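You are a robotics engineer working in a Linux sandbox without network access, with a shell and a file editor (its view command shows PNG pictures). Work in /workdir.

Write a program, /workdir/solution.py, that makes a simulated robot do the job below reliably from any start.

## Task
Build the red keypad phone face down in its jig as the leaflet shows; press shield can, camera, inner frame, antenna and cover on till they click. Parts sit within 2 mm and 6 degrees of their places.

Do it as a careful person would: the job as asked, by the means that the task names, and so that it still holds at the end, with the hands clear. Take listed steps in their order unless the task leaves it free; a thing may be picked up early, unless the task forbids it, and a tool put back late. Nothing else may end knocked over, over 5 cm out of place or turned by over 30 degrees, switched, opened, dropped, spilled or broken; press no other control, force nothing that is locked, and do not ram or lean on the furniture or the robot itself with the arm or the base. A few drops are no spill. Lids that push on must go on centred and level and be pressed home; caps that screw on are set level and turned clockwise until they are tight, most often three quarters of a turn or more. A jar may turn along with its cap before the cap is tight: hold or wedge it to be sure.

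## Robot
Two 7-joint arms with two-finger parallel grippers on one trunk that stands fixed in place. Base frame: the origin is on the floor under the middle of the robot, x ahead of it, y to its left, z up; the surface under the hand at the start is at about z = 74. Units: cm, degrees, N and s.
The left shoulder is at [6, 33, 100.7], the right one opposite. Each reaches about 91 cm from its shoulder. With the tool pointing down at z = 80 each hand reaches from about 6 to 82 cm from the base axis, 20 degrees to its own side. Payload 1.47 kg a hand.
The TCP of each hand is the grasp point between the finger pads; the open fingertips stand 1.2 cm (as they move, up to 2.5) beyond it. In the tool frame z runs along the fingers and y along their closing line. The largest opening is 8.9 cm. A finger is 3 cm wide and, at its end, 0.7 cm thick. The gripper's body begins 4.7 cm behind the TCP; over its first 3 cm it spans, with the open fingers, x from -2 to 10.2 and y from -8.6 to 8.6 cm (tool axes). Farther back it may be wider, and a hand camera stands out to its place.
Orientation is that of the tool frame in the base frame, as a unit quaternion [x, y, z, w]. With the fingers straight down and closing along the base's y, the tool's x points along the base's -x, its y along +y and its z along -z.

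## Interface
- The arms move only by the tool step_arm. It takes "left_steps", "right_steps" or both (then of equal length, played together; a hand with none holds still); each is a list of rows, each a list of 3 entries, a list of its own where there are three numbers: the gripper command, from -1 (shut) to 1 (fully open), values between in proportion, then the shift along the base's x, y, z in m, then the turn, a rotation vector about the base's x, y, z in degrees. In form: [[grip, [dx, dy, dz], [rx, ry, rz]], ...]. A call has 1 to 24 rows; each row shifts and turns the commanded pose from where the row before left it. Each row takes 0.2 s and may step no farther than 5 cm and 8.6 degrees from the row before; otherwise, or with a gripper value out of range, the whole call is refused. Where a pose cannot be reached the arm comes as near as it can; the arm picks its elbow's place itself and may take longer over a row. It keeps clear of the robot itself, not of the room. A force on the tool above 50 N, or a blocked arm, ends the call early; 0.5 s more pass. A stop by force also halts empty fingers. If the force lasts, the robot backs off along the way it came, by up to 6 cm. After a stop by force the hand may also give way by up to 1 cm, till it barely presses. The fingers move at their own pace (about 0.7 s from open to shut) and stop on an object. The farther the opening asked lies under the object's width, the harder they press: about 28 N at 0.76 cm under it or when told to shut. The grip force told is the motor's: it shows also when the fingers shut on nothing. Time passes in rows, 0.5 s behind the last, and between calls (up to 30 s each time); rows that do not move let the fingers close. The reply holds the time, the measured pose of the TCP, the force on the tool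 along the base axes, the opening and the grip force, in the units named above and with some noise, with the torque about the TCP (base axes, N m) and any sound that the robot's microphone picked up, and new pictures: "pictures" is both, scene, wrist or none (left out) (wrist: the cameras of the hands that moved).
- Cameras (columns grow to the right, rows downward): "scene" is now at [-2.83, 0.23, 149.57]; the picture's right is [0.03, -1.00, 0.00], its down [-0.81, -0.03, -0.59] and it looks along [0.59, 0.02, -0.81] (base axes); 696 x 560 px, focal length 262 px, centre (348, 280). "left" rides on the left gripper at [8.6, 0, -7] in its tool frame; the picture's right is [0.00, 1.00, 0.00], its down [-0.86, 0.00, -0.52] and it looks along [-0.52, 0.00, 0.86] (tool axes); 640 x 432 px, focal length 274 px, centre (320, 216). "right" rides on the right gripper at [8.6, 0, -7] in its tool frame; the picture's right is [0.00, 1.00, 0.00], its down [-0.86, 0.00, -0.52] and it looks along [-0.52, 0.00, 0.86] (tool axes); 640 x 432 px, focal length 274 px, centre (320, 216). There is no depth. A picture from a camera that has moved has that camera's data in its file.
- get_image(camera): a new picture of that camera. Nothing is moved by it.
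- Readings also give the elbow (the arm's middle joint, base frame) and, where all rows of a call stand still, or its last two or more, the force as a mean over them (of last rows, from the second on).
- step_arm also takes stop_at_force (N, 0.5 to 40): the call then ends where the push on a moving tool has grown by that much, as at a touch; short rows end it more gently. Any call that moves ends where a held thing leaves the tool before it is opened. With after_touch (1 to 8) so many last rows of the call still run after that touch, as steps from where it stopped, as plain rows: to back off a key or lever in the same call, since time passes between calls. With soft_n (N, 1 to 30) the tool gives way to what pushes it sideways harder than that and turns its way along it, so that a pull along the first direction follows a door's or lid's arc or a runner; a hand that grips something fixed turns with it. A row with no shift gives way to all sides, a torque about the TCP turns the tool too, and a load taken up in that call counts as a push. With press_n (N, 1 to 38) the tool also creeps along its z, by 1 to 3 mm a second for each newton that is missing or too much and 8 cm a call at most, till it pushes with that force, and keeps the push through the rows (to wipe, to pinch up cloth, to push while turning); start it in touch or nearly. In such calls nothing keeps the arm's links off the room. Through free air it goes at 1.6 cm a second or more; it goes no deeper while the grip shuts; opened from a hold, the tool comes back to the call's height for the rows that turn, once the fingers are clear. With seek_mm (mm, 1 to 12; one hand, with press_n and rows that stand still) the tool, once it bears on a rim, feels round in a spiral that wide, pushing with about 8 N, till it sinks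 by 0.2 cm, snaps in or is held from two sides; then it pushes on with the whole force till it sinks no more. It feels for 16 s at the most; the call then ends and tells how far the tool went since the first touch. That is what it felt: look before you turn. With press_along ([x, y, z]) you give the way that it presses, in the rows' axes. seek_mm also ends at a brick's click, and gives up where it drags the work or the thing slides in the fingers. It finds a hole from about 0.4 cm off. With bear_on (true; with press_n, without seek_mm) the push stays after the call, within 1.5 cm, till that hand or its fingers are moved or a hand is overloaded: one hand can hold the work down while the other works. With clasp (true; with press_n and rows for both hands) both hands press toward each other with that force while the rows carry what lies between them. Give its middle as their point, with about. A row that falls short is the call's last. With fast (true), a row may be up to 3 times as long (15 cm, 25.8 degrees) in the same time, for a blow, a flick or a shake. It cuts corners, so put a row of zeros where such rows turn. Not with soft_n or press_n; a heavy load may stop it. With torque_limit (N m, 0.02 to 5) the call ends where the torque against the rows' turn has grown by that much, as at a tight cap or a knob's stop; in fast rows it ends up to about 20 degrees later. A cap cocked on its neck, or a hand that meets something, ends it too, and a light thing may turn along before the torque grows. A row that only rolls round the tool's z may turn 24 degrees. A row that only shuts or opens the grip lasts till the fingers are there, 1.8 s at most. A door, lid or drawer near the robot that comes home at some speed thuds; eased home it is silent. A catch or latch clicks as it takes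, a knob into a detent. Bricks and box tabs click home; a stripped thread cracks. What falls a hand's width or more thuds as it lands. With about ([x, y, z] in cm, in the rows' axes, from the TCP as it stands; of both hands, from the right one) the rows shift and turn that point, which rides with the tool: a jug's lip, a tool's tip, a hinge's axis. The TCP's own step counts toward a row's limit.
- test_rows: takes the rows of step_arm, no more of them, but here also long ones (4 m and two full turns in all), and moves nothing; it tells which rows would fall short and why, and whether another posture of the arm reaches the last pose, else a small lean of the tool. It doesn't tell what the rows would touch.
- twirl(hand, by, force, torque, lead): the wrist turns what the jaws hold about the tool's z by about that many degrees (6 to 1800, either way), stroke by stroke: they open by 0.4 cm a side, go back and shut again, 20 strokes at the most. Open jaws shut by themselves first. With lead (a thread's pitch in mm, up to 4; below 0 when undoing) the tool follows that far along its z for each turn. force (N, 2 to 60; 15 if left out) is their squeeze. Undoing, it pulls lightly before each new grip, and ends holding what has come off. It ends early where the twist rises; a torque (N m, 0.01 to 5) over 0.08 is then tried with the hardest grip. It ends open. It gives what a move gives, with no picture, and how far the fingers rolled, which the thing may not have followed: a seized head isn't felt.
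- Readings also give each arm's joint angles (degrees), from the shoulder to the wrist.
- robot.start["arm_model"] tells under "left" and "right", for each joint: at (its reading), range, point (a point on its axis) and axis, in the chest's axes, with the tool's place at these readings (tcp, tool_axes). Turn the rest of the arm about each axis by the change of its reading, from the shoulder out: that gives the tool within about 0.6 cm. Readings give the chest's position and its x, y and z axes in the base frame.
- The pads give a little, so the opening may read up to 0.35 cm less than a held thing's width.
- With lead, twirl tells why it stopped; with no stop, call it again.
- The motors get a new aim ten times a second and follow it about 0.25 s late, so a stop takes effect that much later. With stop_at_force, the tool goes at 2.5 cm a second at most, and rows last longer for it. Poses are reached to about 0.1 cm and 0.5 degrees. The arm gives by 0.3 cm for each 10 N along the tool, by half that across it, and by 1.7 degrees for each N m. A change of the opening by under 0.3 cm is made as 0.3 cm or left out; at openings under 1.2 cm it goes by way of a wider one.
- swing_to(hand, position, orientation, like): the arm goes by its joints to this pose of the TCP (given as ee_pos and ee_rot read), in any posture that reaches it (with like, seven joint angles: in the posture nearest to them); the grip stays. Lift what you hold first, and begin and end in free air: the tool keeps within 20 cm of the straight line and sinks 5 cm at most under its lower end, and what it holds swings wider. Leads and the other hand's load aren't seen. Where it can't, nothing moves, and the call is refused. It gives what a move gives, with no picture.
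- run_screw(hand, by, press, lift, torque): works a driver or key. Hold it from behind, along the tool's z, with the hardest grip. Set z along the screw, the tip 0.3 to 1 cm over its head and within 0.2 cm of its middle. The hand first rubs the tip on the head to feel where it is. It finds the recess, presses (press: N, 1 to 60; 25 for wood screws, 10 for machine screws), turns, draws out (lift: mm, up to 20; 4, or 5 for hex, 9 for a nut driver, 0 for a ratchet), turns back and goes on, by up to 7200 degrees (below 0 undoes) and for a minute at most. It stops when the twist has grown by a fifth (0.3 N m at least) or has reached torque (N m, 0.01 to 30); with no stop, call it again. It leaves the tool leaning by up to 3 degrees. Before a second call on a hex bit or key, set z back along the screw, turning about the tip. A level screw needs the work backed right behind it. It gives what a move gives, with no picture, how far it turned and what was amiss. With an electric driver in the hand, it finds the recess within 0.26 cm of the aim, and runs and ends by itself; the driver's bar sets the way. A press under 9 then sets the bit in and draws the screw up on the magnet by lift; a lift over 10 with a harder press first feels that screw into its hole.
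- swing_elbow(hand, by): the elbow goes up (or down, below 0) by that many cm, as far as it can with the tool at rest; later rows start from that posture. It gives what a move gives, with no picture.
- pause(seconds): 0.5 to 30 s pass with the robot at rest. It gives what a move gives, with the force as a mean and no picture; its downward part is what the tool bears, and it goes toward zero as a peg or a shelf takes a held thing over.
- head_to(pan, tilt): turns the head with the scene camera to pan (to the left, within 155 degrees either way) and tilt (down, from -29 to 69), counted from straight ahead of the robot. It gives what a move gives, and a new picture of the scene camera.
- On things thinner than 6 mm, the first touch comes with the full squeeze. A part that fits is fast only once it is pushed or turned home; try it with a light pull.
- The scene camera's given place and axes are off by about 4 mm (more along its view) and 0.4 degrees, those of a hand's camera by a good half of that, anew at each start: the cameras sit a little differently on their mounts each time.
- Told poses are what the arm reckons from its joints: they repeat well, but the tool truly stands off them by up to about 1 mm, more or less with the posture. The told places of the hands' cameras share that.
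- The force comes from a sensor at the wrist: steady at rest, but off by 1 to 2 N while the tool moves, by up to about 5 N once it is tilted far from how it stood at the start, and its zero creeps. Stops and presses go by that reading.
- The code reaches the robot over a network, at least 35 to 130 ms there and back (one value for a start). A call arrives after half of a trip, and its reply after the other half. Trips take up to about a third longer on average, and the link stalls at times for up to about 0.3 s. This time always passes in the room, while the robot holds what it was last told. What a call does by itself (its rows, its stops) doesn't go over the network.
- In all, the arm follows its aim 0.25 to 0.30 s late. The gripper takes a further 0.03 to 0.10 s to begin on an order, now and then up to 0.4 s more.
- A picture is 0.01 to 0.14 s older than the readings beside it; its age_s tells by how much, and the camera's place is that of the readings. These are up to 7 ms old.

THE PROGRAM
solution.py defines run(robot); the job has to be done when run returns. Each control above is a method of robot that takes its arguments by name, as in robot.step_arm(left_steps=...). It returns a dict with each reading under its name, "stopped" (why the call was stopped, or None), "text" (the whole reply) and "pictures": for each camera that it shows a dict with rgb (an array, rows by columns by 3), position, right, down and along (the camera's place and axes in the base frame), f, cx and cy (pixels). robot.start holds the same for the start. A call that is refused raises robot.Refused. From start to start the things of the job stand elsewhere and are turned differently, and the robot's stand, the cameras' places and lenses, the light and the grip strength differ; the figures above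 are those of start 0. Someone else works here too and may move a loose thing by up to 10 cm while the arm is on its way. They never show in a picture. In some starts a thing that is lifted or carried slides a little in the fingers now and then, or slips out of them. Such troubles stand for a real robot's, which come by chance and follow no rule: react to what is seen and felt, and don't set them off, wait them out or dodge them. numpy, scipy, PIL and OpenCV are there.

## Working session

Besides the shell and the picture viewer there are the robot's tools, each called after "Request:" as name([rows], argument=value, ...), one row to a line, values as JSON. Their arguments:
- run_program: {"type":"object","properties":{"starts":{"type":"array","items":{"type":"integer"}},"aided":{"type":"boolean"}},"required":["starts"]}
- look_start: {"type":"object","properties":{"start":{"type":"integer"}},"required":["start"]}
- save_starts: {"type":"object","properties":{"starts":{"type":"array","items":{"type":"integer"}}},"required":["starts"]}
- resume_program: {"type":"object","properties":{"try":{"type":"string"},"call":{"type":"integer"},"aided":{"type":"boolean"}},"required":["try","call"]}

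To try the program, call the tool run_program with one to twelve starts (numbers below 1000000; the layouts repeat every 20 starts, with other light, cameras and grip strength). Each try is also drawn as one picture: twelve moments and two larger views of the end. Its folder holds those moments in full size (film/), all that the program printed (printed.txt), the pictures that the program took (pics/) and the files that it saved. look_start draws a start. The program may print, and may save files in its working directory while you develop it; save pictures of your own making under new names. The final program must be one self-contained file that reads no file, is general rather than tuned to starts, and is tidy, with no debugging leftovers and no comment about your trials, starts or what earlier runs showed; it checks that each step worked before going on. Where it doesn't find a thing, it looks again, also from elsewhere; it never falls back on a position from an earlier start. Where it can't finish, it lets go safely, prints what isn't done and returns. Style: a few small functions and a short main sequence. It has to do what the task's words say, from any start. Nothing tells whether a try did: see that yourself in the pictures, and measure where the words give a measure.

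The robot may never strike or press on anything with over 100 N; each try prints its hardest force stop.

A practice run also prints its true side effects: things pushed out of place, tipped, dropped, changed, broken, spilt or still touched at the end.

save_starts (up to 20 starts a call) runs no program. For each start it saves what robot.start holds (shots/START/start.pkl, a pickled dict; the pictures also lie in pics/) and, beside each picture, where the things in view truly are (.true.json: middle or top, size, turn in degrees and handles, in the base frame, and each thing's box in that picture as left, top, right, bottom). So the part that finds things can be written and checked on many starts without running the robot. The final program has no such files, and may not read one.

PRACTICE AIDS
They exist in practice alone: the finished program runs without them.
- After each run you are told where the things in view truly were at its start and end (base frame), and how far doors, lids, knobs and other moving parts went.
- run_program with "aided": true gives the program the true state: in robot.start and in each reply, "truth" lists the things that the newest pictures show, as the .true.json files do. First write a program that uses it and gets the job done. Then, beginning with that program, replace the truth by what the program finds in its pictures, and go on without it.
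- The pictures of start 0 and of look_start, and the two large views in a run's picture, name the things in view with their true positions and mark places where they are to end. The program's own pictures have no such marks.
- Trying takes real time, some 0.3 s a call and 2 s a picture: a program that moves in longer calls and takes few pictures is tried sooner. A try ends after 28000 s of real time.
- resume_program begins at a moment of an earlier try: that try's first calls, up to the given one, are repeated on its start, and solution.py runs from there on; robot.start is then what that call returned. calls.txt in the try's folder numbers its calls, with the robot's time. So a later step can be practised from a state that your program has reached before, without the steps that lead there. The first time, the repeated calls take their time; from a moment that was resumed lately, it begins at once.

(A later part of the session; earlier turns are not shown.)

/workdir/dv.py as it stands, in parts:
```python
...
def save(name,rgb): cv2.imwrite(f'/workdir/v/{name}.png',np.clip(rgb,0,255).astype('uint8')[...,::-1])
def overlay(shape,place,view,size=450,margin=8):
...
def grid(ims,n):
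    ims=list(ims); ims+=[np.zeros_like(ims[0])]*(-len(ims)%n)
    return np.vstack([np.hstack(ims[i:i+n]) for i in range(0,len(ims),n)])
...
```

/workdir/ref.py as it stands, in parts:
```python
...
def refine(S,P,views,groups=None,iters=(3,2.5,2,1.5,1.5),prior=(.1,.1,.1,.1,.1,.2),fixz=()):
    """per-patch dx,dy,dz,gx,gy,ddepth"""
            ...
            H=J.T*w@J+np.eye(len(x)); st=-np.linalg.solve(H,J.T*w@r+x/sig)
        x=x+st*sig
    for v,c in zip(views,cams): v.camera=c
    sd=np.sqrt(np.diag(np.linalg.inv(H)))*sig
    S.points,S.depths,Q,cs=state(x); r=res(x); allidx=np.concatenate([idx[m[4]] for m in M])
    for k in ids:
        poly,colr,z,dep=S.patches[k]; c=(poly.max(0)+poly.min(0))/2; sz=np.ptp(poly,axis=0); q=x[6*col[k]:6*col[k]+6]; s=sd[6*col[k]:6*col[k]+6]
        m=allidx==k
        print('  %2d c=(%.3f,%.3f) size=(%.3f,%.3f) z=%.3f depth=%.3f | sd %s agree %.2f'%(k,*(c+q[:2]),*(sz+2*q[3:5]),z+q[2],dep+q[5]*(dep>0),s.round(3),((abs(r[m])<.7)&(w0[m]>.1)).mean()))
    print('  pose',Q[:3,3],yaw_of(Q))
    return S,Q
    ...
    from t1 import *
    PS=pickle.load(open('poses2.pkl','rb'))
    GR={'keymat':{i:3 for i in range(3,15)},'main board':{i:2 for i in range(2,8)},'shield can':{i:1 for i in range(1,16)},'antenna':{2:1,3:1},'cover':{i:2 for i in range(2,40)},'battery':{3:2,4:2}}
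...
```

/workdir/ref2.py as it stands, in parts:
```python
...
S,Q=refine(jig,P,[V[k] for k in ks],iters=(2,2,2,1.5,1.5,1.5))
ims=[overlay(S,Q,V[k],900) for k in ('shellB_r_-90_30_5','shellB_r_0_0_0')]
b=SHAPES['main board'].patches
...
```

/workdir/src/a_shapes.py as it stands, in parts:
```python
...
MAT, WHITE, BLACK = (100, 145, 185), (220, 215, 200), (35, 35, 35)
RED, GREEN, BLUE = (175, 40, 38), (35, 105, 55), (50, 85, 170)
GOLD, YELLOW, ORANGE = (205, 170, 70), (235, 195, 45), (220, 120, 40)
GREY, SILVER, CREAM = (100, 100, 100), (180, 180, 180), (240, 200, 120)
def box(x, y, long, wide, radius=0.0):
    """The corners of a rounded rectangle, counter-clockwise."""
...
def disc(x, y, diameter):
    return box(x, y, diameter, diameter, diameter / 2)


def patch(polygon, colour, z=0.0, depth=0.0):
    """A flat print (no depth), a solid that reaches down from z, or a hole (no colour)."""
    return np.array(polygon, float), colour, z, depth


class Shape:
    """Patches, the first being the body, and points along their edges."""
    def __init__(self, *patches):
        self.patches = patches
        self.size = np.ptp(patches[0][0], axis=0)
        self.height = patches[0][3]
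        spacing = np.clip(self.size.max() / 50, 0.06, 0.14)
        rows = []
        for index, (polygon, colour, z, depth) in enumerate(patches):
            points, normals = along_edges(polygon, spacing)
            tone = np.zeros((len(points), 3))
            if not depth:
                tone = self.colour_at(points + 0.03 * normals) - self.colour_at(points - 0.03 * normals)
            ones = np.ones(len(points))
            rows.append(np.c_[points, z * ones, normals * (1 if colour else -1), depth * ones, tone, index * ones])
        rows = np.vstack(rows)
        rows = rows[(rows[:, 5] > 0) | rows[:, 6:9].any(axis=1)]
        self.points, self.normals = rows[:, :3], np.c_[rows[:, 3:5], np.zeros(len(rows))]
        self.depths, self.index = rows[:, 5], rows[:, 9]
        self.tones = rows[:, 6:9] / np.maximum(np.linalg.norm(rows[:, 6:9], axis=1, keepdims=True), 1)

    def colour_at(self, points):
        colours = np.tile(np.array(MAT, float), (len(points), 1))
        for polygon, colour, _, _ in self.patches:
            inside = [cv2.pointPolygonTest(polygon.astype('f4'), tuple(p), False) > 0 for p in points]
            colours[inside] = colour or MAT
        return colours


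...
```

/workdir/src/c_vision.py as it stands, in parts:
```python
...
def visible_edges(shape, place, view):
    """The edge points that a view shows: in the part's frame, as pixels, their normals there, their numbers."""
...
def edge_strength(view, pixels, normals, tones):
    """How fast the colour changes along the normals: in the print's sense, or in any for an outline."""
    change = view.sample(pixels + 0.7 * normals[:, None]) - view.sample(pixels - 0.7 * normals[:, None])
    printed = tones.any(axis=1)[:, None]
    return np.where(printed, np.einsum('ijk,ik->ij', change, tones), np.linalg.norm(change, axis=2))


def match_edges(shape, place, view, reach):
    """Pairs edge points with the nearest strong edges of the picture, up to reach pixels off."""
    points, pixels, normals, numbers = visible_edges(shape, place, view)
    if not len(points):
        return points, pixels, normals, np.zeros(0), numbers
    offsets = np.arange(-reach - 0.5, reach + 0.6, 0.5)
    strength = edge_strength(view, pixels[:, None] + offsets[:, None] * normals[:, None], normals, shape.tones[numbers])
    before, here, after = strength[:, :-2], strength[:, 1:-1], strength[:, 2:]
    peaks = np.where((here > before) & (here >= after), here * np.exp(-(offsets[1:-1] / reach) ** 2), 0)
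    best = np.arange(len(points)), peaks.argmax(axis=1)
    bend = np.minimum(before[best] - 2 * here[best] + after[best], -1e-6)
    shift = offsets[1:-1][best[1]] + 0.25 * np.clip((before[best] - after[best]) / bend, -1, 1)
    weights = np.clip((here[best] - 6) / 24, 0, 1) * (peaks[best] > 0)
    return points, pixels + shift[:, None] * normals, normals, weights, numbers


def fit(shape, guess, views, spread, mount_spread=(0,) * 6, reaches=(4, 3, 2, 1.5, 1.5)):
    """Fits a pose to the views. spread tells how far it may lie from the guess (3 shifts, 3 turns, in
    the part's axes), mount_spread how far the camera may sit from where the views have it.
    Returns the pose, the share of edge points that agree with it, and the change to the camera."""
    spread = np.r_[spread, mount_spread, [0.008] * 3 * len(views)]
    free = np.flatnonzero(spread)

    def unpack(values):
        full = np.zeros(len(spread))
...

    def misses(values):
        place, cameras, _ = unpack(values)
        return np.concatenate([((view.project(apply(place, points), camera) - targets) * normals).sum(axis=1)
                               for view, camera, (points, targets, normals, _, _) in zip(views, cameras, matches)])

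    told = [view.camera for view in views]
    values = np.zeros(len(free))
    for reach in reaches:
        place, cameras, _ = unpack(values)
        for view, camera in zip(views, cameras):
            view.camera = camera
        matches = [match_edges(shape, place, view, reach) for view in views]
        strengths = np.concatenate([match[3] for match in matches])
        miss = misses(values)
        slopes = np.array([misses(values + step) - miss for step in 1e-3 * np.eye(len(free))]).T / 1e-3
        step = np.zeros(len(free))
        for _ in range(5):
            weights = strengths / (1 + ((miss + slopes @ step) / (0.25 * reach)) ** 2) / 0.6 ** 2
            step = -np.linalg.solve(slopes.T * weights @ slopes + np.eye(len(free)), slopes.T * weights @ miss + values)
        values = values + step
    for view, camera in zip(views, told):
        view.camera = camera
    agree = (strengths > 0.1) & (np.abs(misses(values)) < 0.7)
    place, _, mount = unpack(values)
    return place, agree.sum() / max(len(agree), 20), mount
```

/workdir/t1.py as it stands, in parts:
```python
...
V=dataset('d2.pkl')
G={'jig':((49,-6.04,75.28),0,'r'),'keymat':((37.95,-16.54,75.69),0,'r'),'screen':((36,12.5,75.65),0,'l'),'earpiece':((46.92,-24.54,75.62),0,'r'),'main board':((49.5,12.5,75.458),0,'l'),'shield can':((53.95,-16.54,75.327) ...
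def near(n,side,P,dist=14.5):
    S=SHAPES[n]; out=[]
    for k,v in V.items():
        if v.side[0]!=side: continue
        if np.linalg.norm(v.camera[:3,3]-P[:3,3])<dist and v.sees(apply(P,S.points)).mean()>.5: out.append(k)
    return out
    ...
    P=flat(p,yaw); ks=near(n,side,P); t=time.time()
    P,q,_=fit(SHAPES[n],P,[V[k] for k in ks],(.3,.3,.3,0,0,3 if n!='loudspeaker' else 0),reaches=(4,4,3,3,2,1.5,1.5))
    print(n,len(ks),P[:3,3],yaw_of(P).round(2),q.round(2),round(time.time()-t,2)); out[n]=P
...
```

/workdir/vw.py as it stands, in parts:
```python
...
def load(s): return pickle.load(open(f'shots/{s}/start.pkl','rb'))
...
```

```bash
cd /workdir; cat > src/b_models.py <<'E'


PIN_HOLES = ((5.3, 1.8), (-5.6, -1.5))
SHAPES = {
    'shell': Shape(patch(box(0, 0, 12.58, 5.58, 0.8), RED, 0.21, 0.37),
                   patch(box(0, 0, 11.81, 4.82, 0.4), RED, 0.7, -0.34),
                   patch(box(2.1, 0, 4.2, 3.4), BLACK),
                   patch(box(-2.9, 0, 4.2, 4.12, 0.3), WHITE, 0, -0.12),
                   patch(box(5.22, 0, 1.23, 1.93, 0.2), BLACK, 0.18, 0.17),
                   patch(box(5.22, 0, 0.98, 1.69, 0.1), RED, 0.18, -0.17)),
    'keymat': Shape(patch(box(0, 0, 4.58, 4.48, 0.2), WHITE, 0, 0.3),
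                    patch(disc(1.49, 0, 1.26), BLACK), patch(disc(1.49, 0, 0.81), WHITE),
                    *[patch(disc(0.37 - 0.69 * i, 1.25 * j, 0.365), GREY) for i in range(4) for j in (-1, 0, 1)]),
    'screen': Shape(patch(box(0, 0, 4.6, 3.8, 0.1), WHITE, -0.02, 0.3),
                    patch(box(0, 0, 4.3, 3.5), SILVER),
                    patch(box(-1.325, 0, 1.64, 1.97), ORANGE), patch(box(-0.905, 0, 0.44, 1.26), BLACK)),
    'earpiece': Shape(patch(box(0, 0, 0.89, 1.59, 0.25), GOLD, -0.025, 0.335), patch(box(0, 0, 0.5, 1.0), BLACK)),
    'main board': Shape(patch(box(0, 0, 12.0, 5.0, 0.6), GREEN, 0, 0.08),
                        patch(box(0.8, 0, 1.5, 2.5), BLACK),
                        *[patch(box(0.8 + i, 0.5 * j, 0.32, 0.26), GOLD) for i in (-0.3, 0.3) for j in (-1, 0, 1)],
                        patch(box(-1.55, 0.95, 0.9, 0.9), BLACK, 0.09, 0.09),
                        patch(box(-1.5, -0.9, 0.6, 1.0), BLACK, 0.09, 0.09),
                        patch(box(3.9, -1.7, 1.78, 0.99, 0.15), BLACK, 0.22, 0.21),
                        patch(box(-3.8, 0, 2.3, 3.1), GOLD),
                        patch(box(-3.85, 0.55, 1.1, 1.1), BLACK, 0.09, 0.09),
                        patch(box(-3.85, -0.65, 0.9, 0.7), BLACK, 0.09, 0.09)),
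    'shield can': Shape(patch(box(0, 0, 2.2, 3.0, 0.1), SILVER, 0, 0.3),
                        *[patch(disc(0.1 + 0.5 * i, 0.5 * j, 0.28), GREY) for i in (-1, 0, 1) for j in range(-2, 3)]),
    'camera': Shape(patch(box(0, 0, 1.185, 1.185, 0.05), BLACK, 0, 0.57), patch(disc(0, 0, 0.9), BLACK, 0.28, 0.27)),
    'sim card': Shape(patch([(0.75, 1.25), (-0.75, 1.25), (-0.75, -0.95), (-0.45, -1.25), (0.75, -1.25)],
                            YELLOW, 0, 0.02),
                      patch([(0, -1.0), (0.45, -0.25), (0.15, -0.25), (0.15, 0.88), (-0.15, 0.88),
                             (-0.15, -0.25), (-0.45, -0.25)], BLACK)),
    'motor': Shape(patch(box(0, 0, 1.5, 0.7, 0.12), BLUE, -0.08, 0.52), patch(box(0, 0, 1.0, 0.36), WHITE)),
    'inner frame': Shape(patch(box(0, 0, 12.1, 5.1, 0.6), GREY, 0, 0.47),
                         patch(box(4.1, 0, 1.27, 1.27, 0.1), MAT, 0, -0.01),
                         patch(box(3.9, -1.7, 1.63, 0.82, 0.1), MAT, 0, -0.01),
                         patch(box(0.8, 0, 1.12, 2.12, 0.1), MAT, 0, -0.01),
                         patch(box(2.35, -0.8, 0.3, 1.4), GOLD),
                         *[patch(disc(x, y, 0.34), BLACK) for x, y in PIN_HOLES]),
    'antenna': Shape(patch(box(0, 0, 0.8, 2.58, 0.05), ORANGE, -0.02, 0.41),
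                     *[patch(box(x, 0, 0.1, 2.2), CREAM) for x in (-0.19, 0, 0.19)]),
    'loudspeaker': Shape(patch(disc(0, 0, 1.92), SILVER, 0, 0.45),
                         patch(disc(0, 0, 1.5), BLACK), patch(disc(0, 0, 0.6), SILVER)),
    'battery': Shape(patch(box(0, 0, 5.18, 3.58, 0.2), WHITE, -0.02, 0.46),
                     patch(box(1.985, 0, 1.0, 3.4), ORANGE),
                     *[patch(box(2.063, y, 0.55, 0.28), CREAM) for y in (-0.34, -0.75, -1.16)]),
    'cover': Shape(patch(box(0, 0, 12.58, 5.58, 0.8), RED, -0.04, 1.48),
                   patch(box(4.1, 0, 1.6, 1.6, 0.7), BLACK),
                   *[patch(disc(x, 0.4 + 0.2 * j, 0.11), BLACK)
                     for x in (-4.7, -4.5, -4.3, -4.1) for j in range(-3, 4)]),
}
E
python - <<'E'
s=open('/workdir/src/a_shapes.py').read()
s=s.replace('"""A flat print (no depth), a solid that reaches down from z, or a hole (no colour)."""','"""A flat print (no depth), a solid that reaches down from z, or a pit (depth below zero)."""')
s=s.replace("normals * (1 if colour else -1), depth * ones","normals * (-1 if depth < 0 else 1), abs(depth) * ones")
s=s.replace("colours[inside] = colour or MAT","colours[inside] = colour")
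s=s.replace("        self.height = patches[0][3]\n","        self.low = np.r_[-self.size / 2, patches[0][2] - patches[0][3]]\n        self.high = np.r_[self.size / 2, max(z for _, _, z, _ in patches)]\n")
open('/workdir/src/a_shapes.py','w').write(s)
s=open('/workdir/src/c_vision.py').read()
a=s.index('def match_edges'); 
s=s[:a]+'''def best_shift(shape, place, view, span):
    """The shift in pixels, up to span, that lays the part's edges best on those of the picture."""
    _, pixels, normals, numbers = visible_edges(shape, place, view)
    if len(pixels) < 10 or not span:
        return np.zeros(2)
    shifts = np.mgrid[-span:span + 1, -span:span + 1].reshape(2, -1).T
    strength = edge_strength(view, pixels[:, None] + shifts, normals, shape.tones[numbers])
    return shifts[np.tanh(np.maximum(strength, 0) / 40).sum(axis=0).argmax()]


'''+s[a:]
s=s.replace("def match_edges(shape, place, view, reach):","def match_edges(shape, place, view, reach, span=0):")
s=s.replace("""        return points, pixels, normals, np.zeros(0), numbers
""","""        return points, pixels, normals, np.zeros(0), numbers
    pixels = pixels + best_shift(shape, place, view, span)
""")
s=s.replace("def fit(shape, guess, views, spread, mount_spread=(0,) * 6, reaches=(4, 3, 2, 1.5, 1.5)):","def fit(shape, guess, views, spread, mount_spread=(0,) * 6, span=0):")
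s=s.replace("    for reach in reaches:\n","    for reach, span in ((3, span), (3, 0), (2, 0), (1.5, 0), (1.5, 0)):\n")
s=s.replace("match_edges(shape, place, view, reach) for","match_edges(shape, place, view, reach, span) for")
s=s.replace("        step = np.zeros(len(free))\n        for _ in range(5):\n            weights = strengths / (1 + ((miss + slopes @ step) / (0.25 * reach)) ** 2) / 0.6 ** 2\n",
"        step = np.zeros(len(free))\n        for width in (4 * span + 0.25 * reach,) + (0.25 * reach,) * 4:\n            weights = strengths / (1 + ((miss + slopes @ step) / width) ** 2) / 0.6 ** 2\n")
open('/workdir/src/c_vision.py','w').write(s)
E
sed -i "s/'jig':((49,-6.04,75.28)/'shell':((49,-6.04,75.28)/; s/,reaches=(4,4,3,3,2,1.5,1.5)/,span=10/" t1.py; python t1.py; python ref.py shell
```

```text
shell 16 [48.946 -6.026 75.33 ] 0.04 0.76 1.2
keymat 7 [ 37.95  -16.532  75.702] -0.03 1.0 0.21
screen 4 [35.98  12.514 75.676] 0.03 0.97 0.1
earpiece 12 [ 46.956 -24.523  75.574] -0.21 0.95 0.18
main board 10 [49.48  12.525 75.441] 0.01 0.9 0.34
shield can 9 [ 53.953 -16.534  75.314] -0.02 0.98 0.24
camera 5 [33.662 -8.948 75.127] 53.18 0.86 0.06
sim card 10 [ 39.443 -25.022  75.337] -0.01 0.99 0.19
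motor 11 [ 53.951 -24.529  75.882] -0.05 0.98 0.16
inner frame 8 [55.073  6.98  75.102] 3.32 0.88 0.2
antenna 7 [ 53.944 -32.024  75.685] -0.01 1.0 0.16
loudspeaker 9 [ 46.955 -16.529  75.658] 0.0 0.93 0.16
battery 7 [35.992  4.018 75.829] -0.01 0.98 0.13
cover 6 [46.368 26.012 76.135] -90.21 0.97 0.2
shell 16
   0 c=(0.000,-0.000) size=(12.564,5.581) z=0.210 depth=0.410 | sd [0.    0.    0.    0.003 0.002 0.006] agree 0.80
   1 c=(-0.008,0.039) size=(11.861,4.866) z=0.724 depth=-0.340 | sd [0.002 0.001 0.005 0.003 0.001 0.005] agree 0.68
   2 c=(2.103,0.003) size=(4.196,3.396) z=-0.004 depth=0.000 | sd [0.002 0.001 0.002 0.001 0.001 0.2  ] agree 0.96
   3 c=(-2.902,0.002) size=(4.192,4.232) z=-0.059 depth=-0.120 | sd [0.002 0.001 0.004 0.001 0.002 0.005] agree 0.97
   4 c=(5.225,0.003) size=(1.230,1.933) z=0.173 depth=0.164 | sd [0.003 0.002 0.005 0.003 0.002 0.006] agree 0.91
   5 c=(5.222,0.003) size=(0.986,1.708) z=0.176 depth=-0.170 | sd [0.003 0.002 0.005 0.003 0.002 0.006] agree 0.89
  pose [48.947 -6.026 75.329] 0.026368029586423182
```

```bash
cd /workdir; sed -i 's/dep+q\[5\]\*(dep>0)/dep+q[5]*np.sign(dep)/' ref.py; cat > ref3.py <<'E'
from ref import *
from t1 import *
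PS=pickle.load(open('poses2.pkl','rb'))
ks=near('shell','r',PS['shell'])
S=Shape(patch(box(0, 0, 12.58, 5.58, 0.8), RED, 0.21, 0.39),
                   patch(box(0, 0, 11.81, 4.82, 0.4), RED, 0.7, -0.34),
                   patch(box(2.1, 0, 4.2, 3.4), BLACK),
                   patch(box(-2.9, 0, 4.2, 4.2, 0.3), WHITE, -.03, -0.12),
                   patch(box(5.22, 0, 1.23, 1.93, 0.2), BLACK, 0.18, 0.17),
                   patch(box(5.22, 0, 0.98, 1.69, 0.1), RED, 0.18, -0.17),
                   patch(box(0, 0, 12.2, 5.2, 0.6), RED, 0.66, 0.3))
S2,Q=refine(S,PS['shell'],[V[k] for k in ks],iters=(2,2,2,1.5,1.5,1.5))
def crop(k,c,w):
    im=overlay(S2,Q,V[k],2400,0); return im[c[1]-w//2:c[1]+w//2,c[0]-w//2:c[0]+w//2]
save('a',grid([crop('shellB_r_-90_30_5',(450,1400),800),crop('shellB_r_-90_30_5',(1950,1400),800),crop('shellB_r_0_0_7',(1200,2000),800),crop('shellC_r_0_0_0',(1200,420),800)],2))
E
python ref3.py
```

```text
   0 c=(0.000,-0.000) size=(12.570,5.582) z=0.210 depth=0.413 | sd [0.    0.    0.    0.003 0.002 0.006] agree 0.80
   1 c=(-0.003,0.035) size=(11.820,4.855) z=0.712 depth=-0.338 | sd [0.002 0.001 0.005 0.003 0.001 0.005] agree 0.71
   3 c=(-2.897,0.031) size=(4.185,4.329) z=-0.043 depth=-0.150 | sd [0.002 0.002 0.004 0.002 0.002 0.006] agree 0.81
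   4 c=(5.230,0.003) size=(1.235,1.934) z=0.169 depth=0.156 | sd [0.003 0.002 0.005 0.003 0.002 0.006] agree 0.90
   5 c=(5.224,0.004) size=(0.988,1.710) z=0.175 depth=-0.160 | sd [0.003 0.002 0.005 0.003 0.002 0.006] agree 0.88
   6 c=(-0.024,-0.042) size=(12.210,5.333) z=0.556 depth=0.123 | sd [0.002 0.001 0.003 0.003 0.002 0.006] agree 0.47
  pose [48.942 -6.026 75.328] 0.036184342881993604
```

View /workdir/v/a.png

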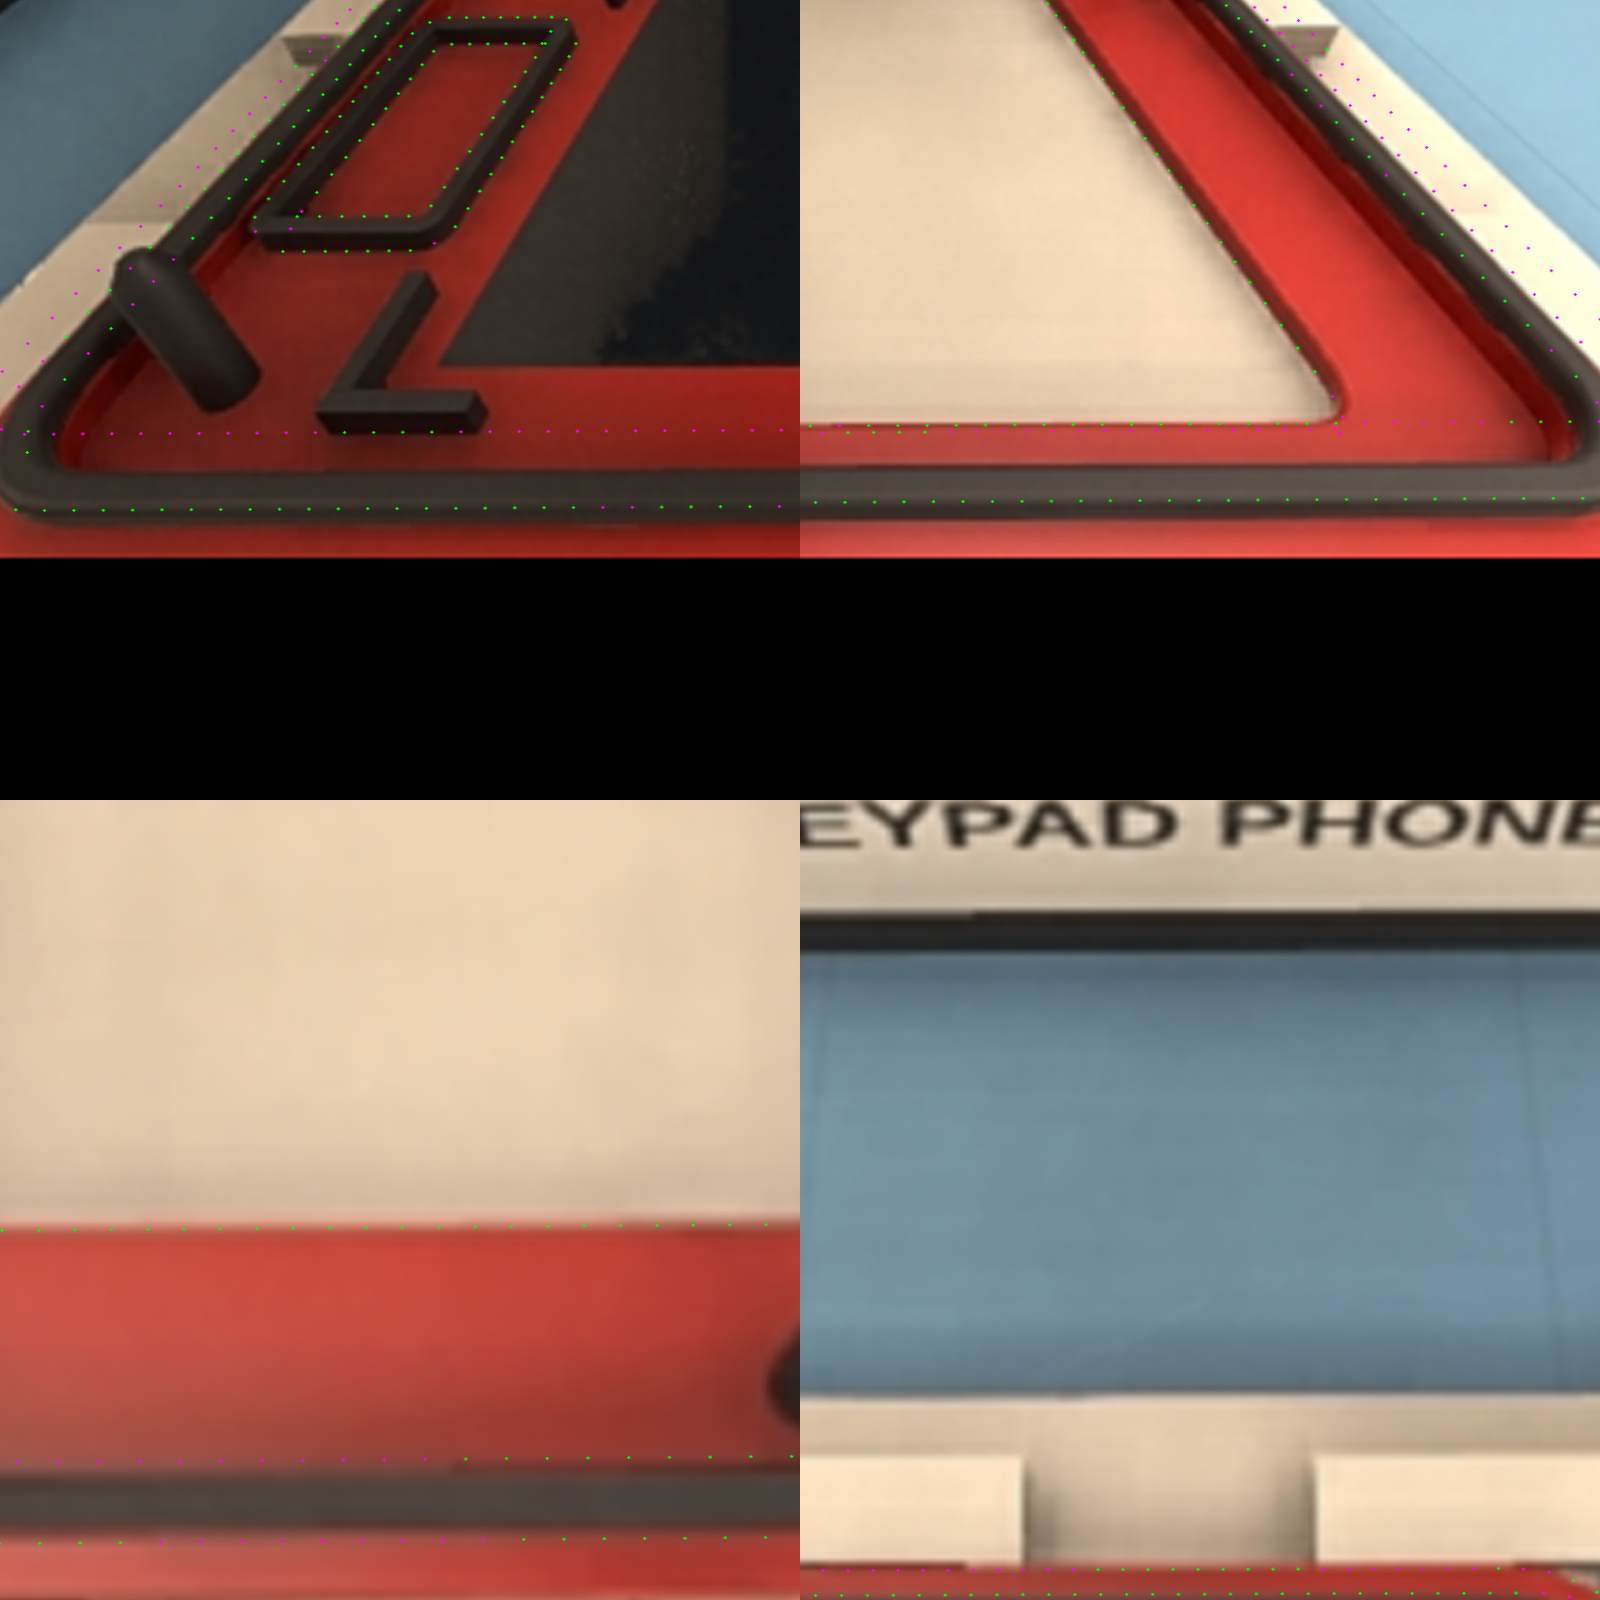

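```bash
cd /workdir; python - <<'E'
s=open('ref3.py').read()
s=s.replace("RED, 0.7, -0.34","RED, 0.38, -0.15").replace("RED, 0.66, 0.3)","RED, 0.38, 0.15)").replace("4.2, 4.2, 0.3), WHITE, -.03","4.2, 4.12, 0.3), WHITE, 0").replace("crop('shellB_r_0_0_7',(1200,2000),800),crop('shellC_r_0_0_0',(1200,420),800)","crop('shellB_r_0_0_7',(800,2000),800),crop('shellC_r_0_30_4.5',(1200,900),800)").replace("(450,1400)","(450,1250)").replace("(1950,1400)","(1950,1250)")
open('ref3.py','w').write(s)
E
python ref3.py
```

```text
   0 c=(-0.000,-0.000) size=(12.579,5.585) z=0.210 depth=0.397 | sd [0.    0.    0.    0.003 0.002 0.006] agree 0.80
   1 c=(0.014,-0.007) size=(11.834,4.897) z=0.250 depth=-0.001 | sd [0.002 0.001 0.004 0.003 0.001 0.005] agree 0.80
   3 c=(-2.898,0.002) size=(4.191,4.229) z=-0.053 depth=-0.130 | sd [0.002 0.001 0.004 0.002 0.002 0.005] agree 0.97
   4 c=(5.230,0.004) size=(1.232,1.935) z=0.175 depth=0.162 | sd [0.003 0.002 0.005 0.003 0.002 0.006] agree 0.91
   5 c=(5.227,0.002) size=(0.986,1.708) z=0.177 depth=-0.162 | sd [0.003 0.002 0.005 0.003 0.002 0.006] agree 0.89
   6 c=(0.006,0.002) size=(12.193,5.186) z=0.365 depth=0.153 | sd [0.002 0.001 0.002 0.003 0.001 0.004] agree 0.92
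  pose [48.943 -6.027 75.324] 0.010606400683220742
```

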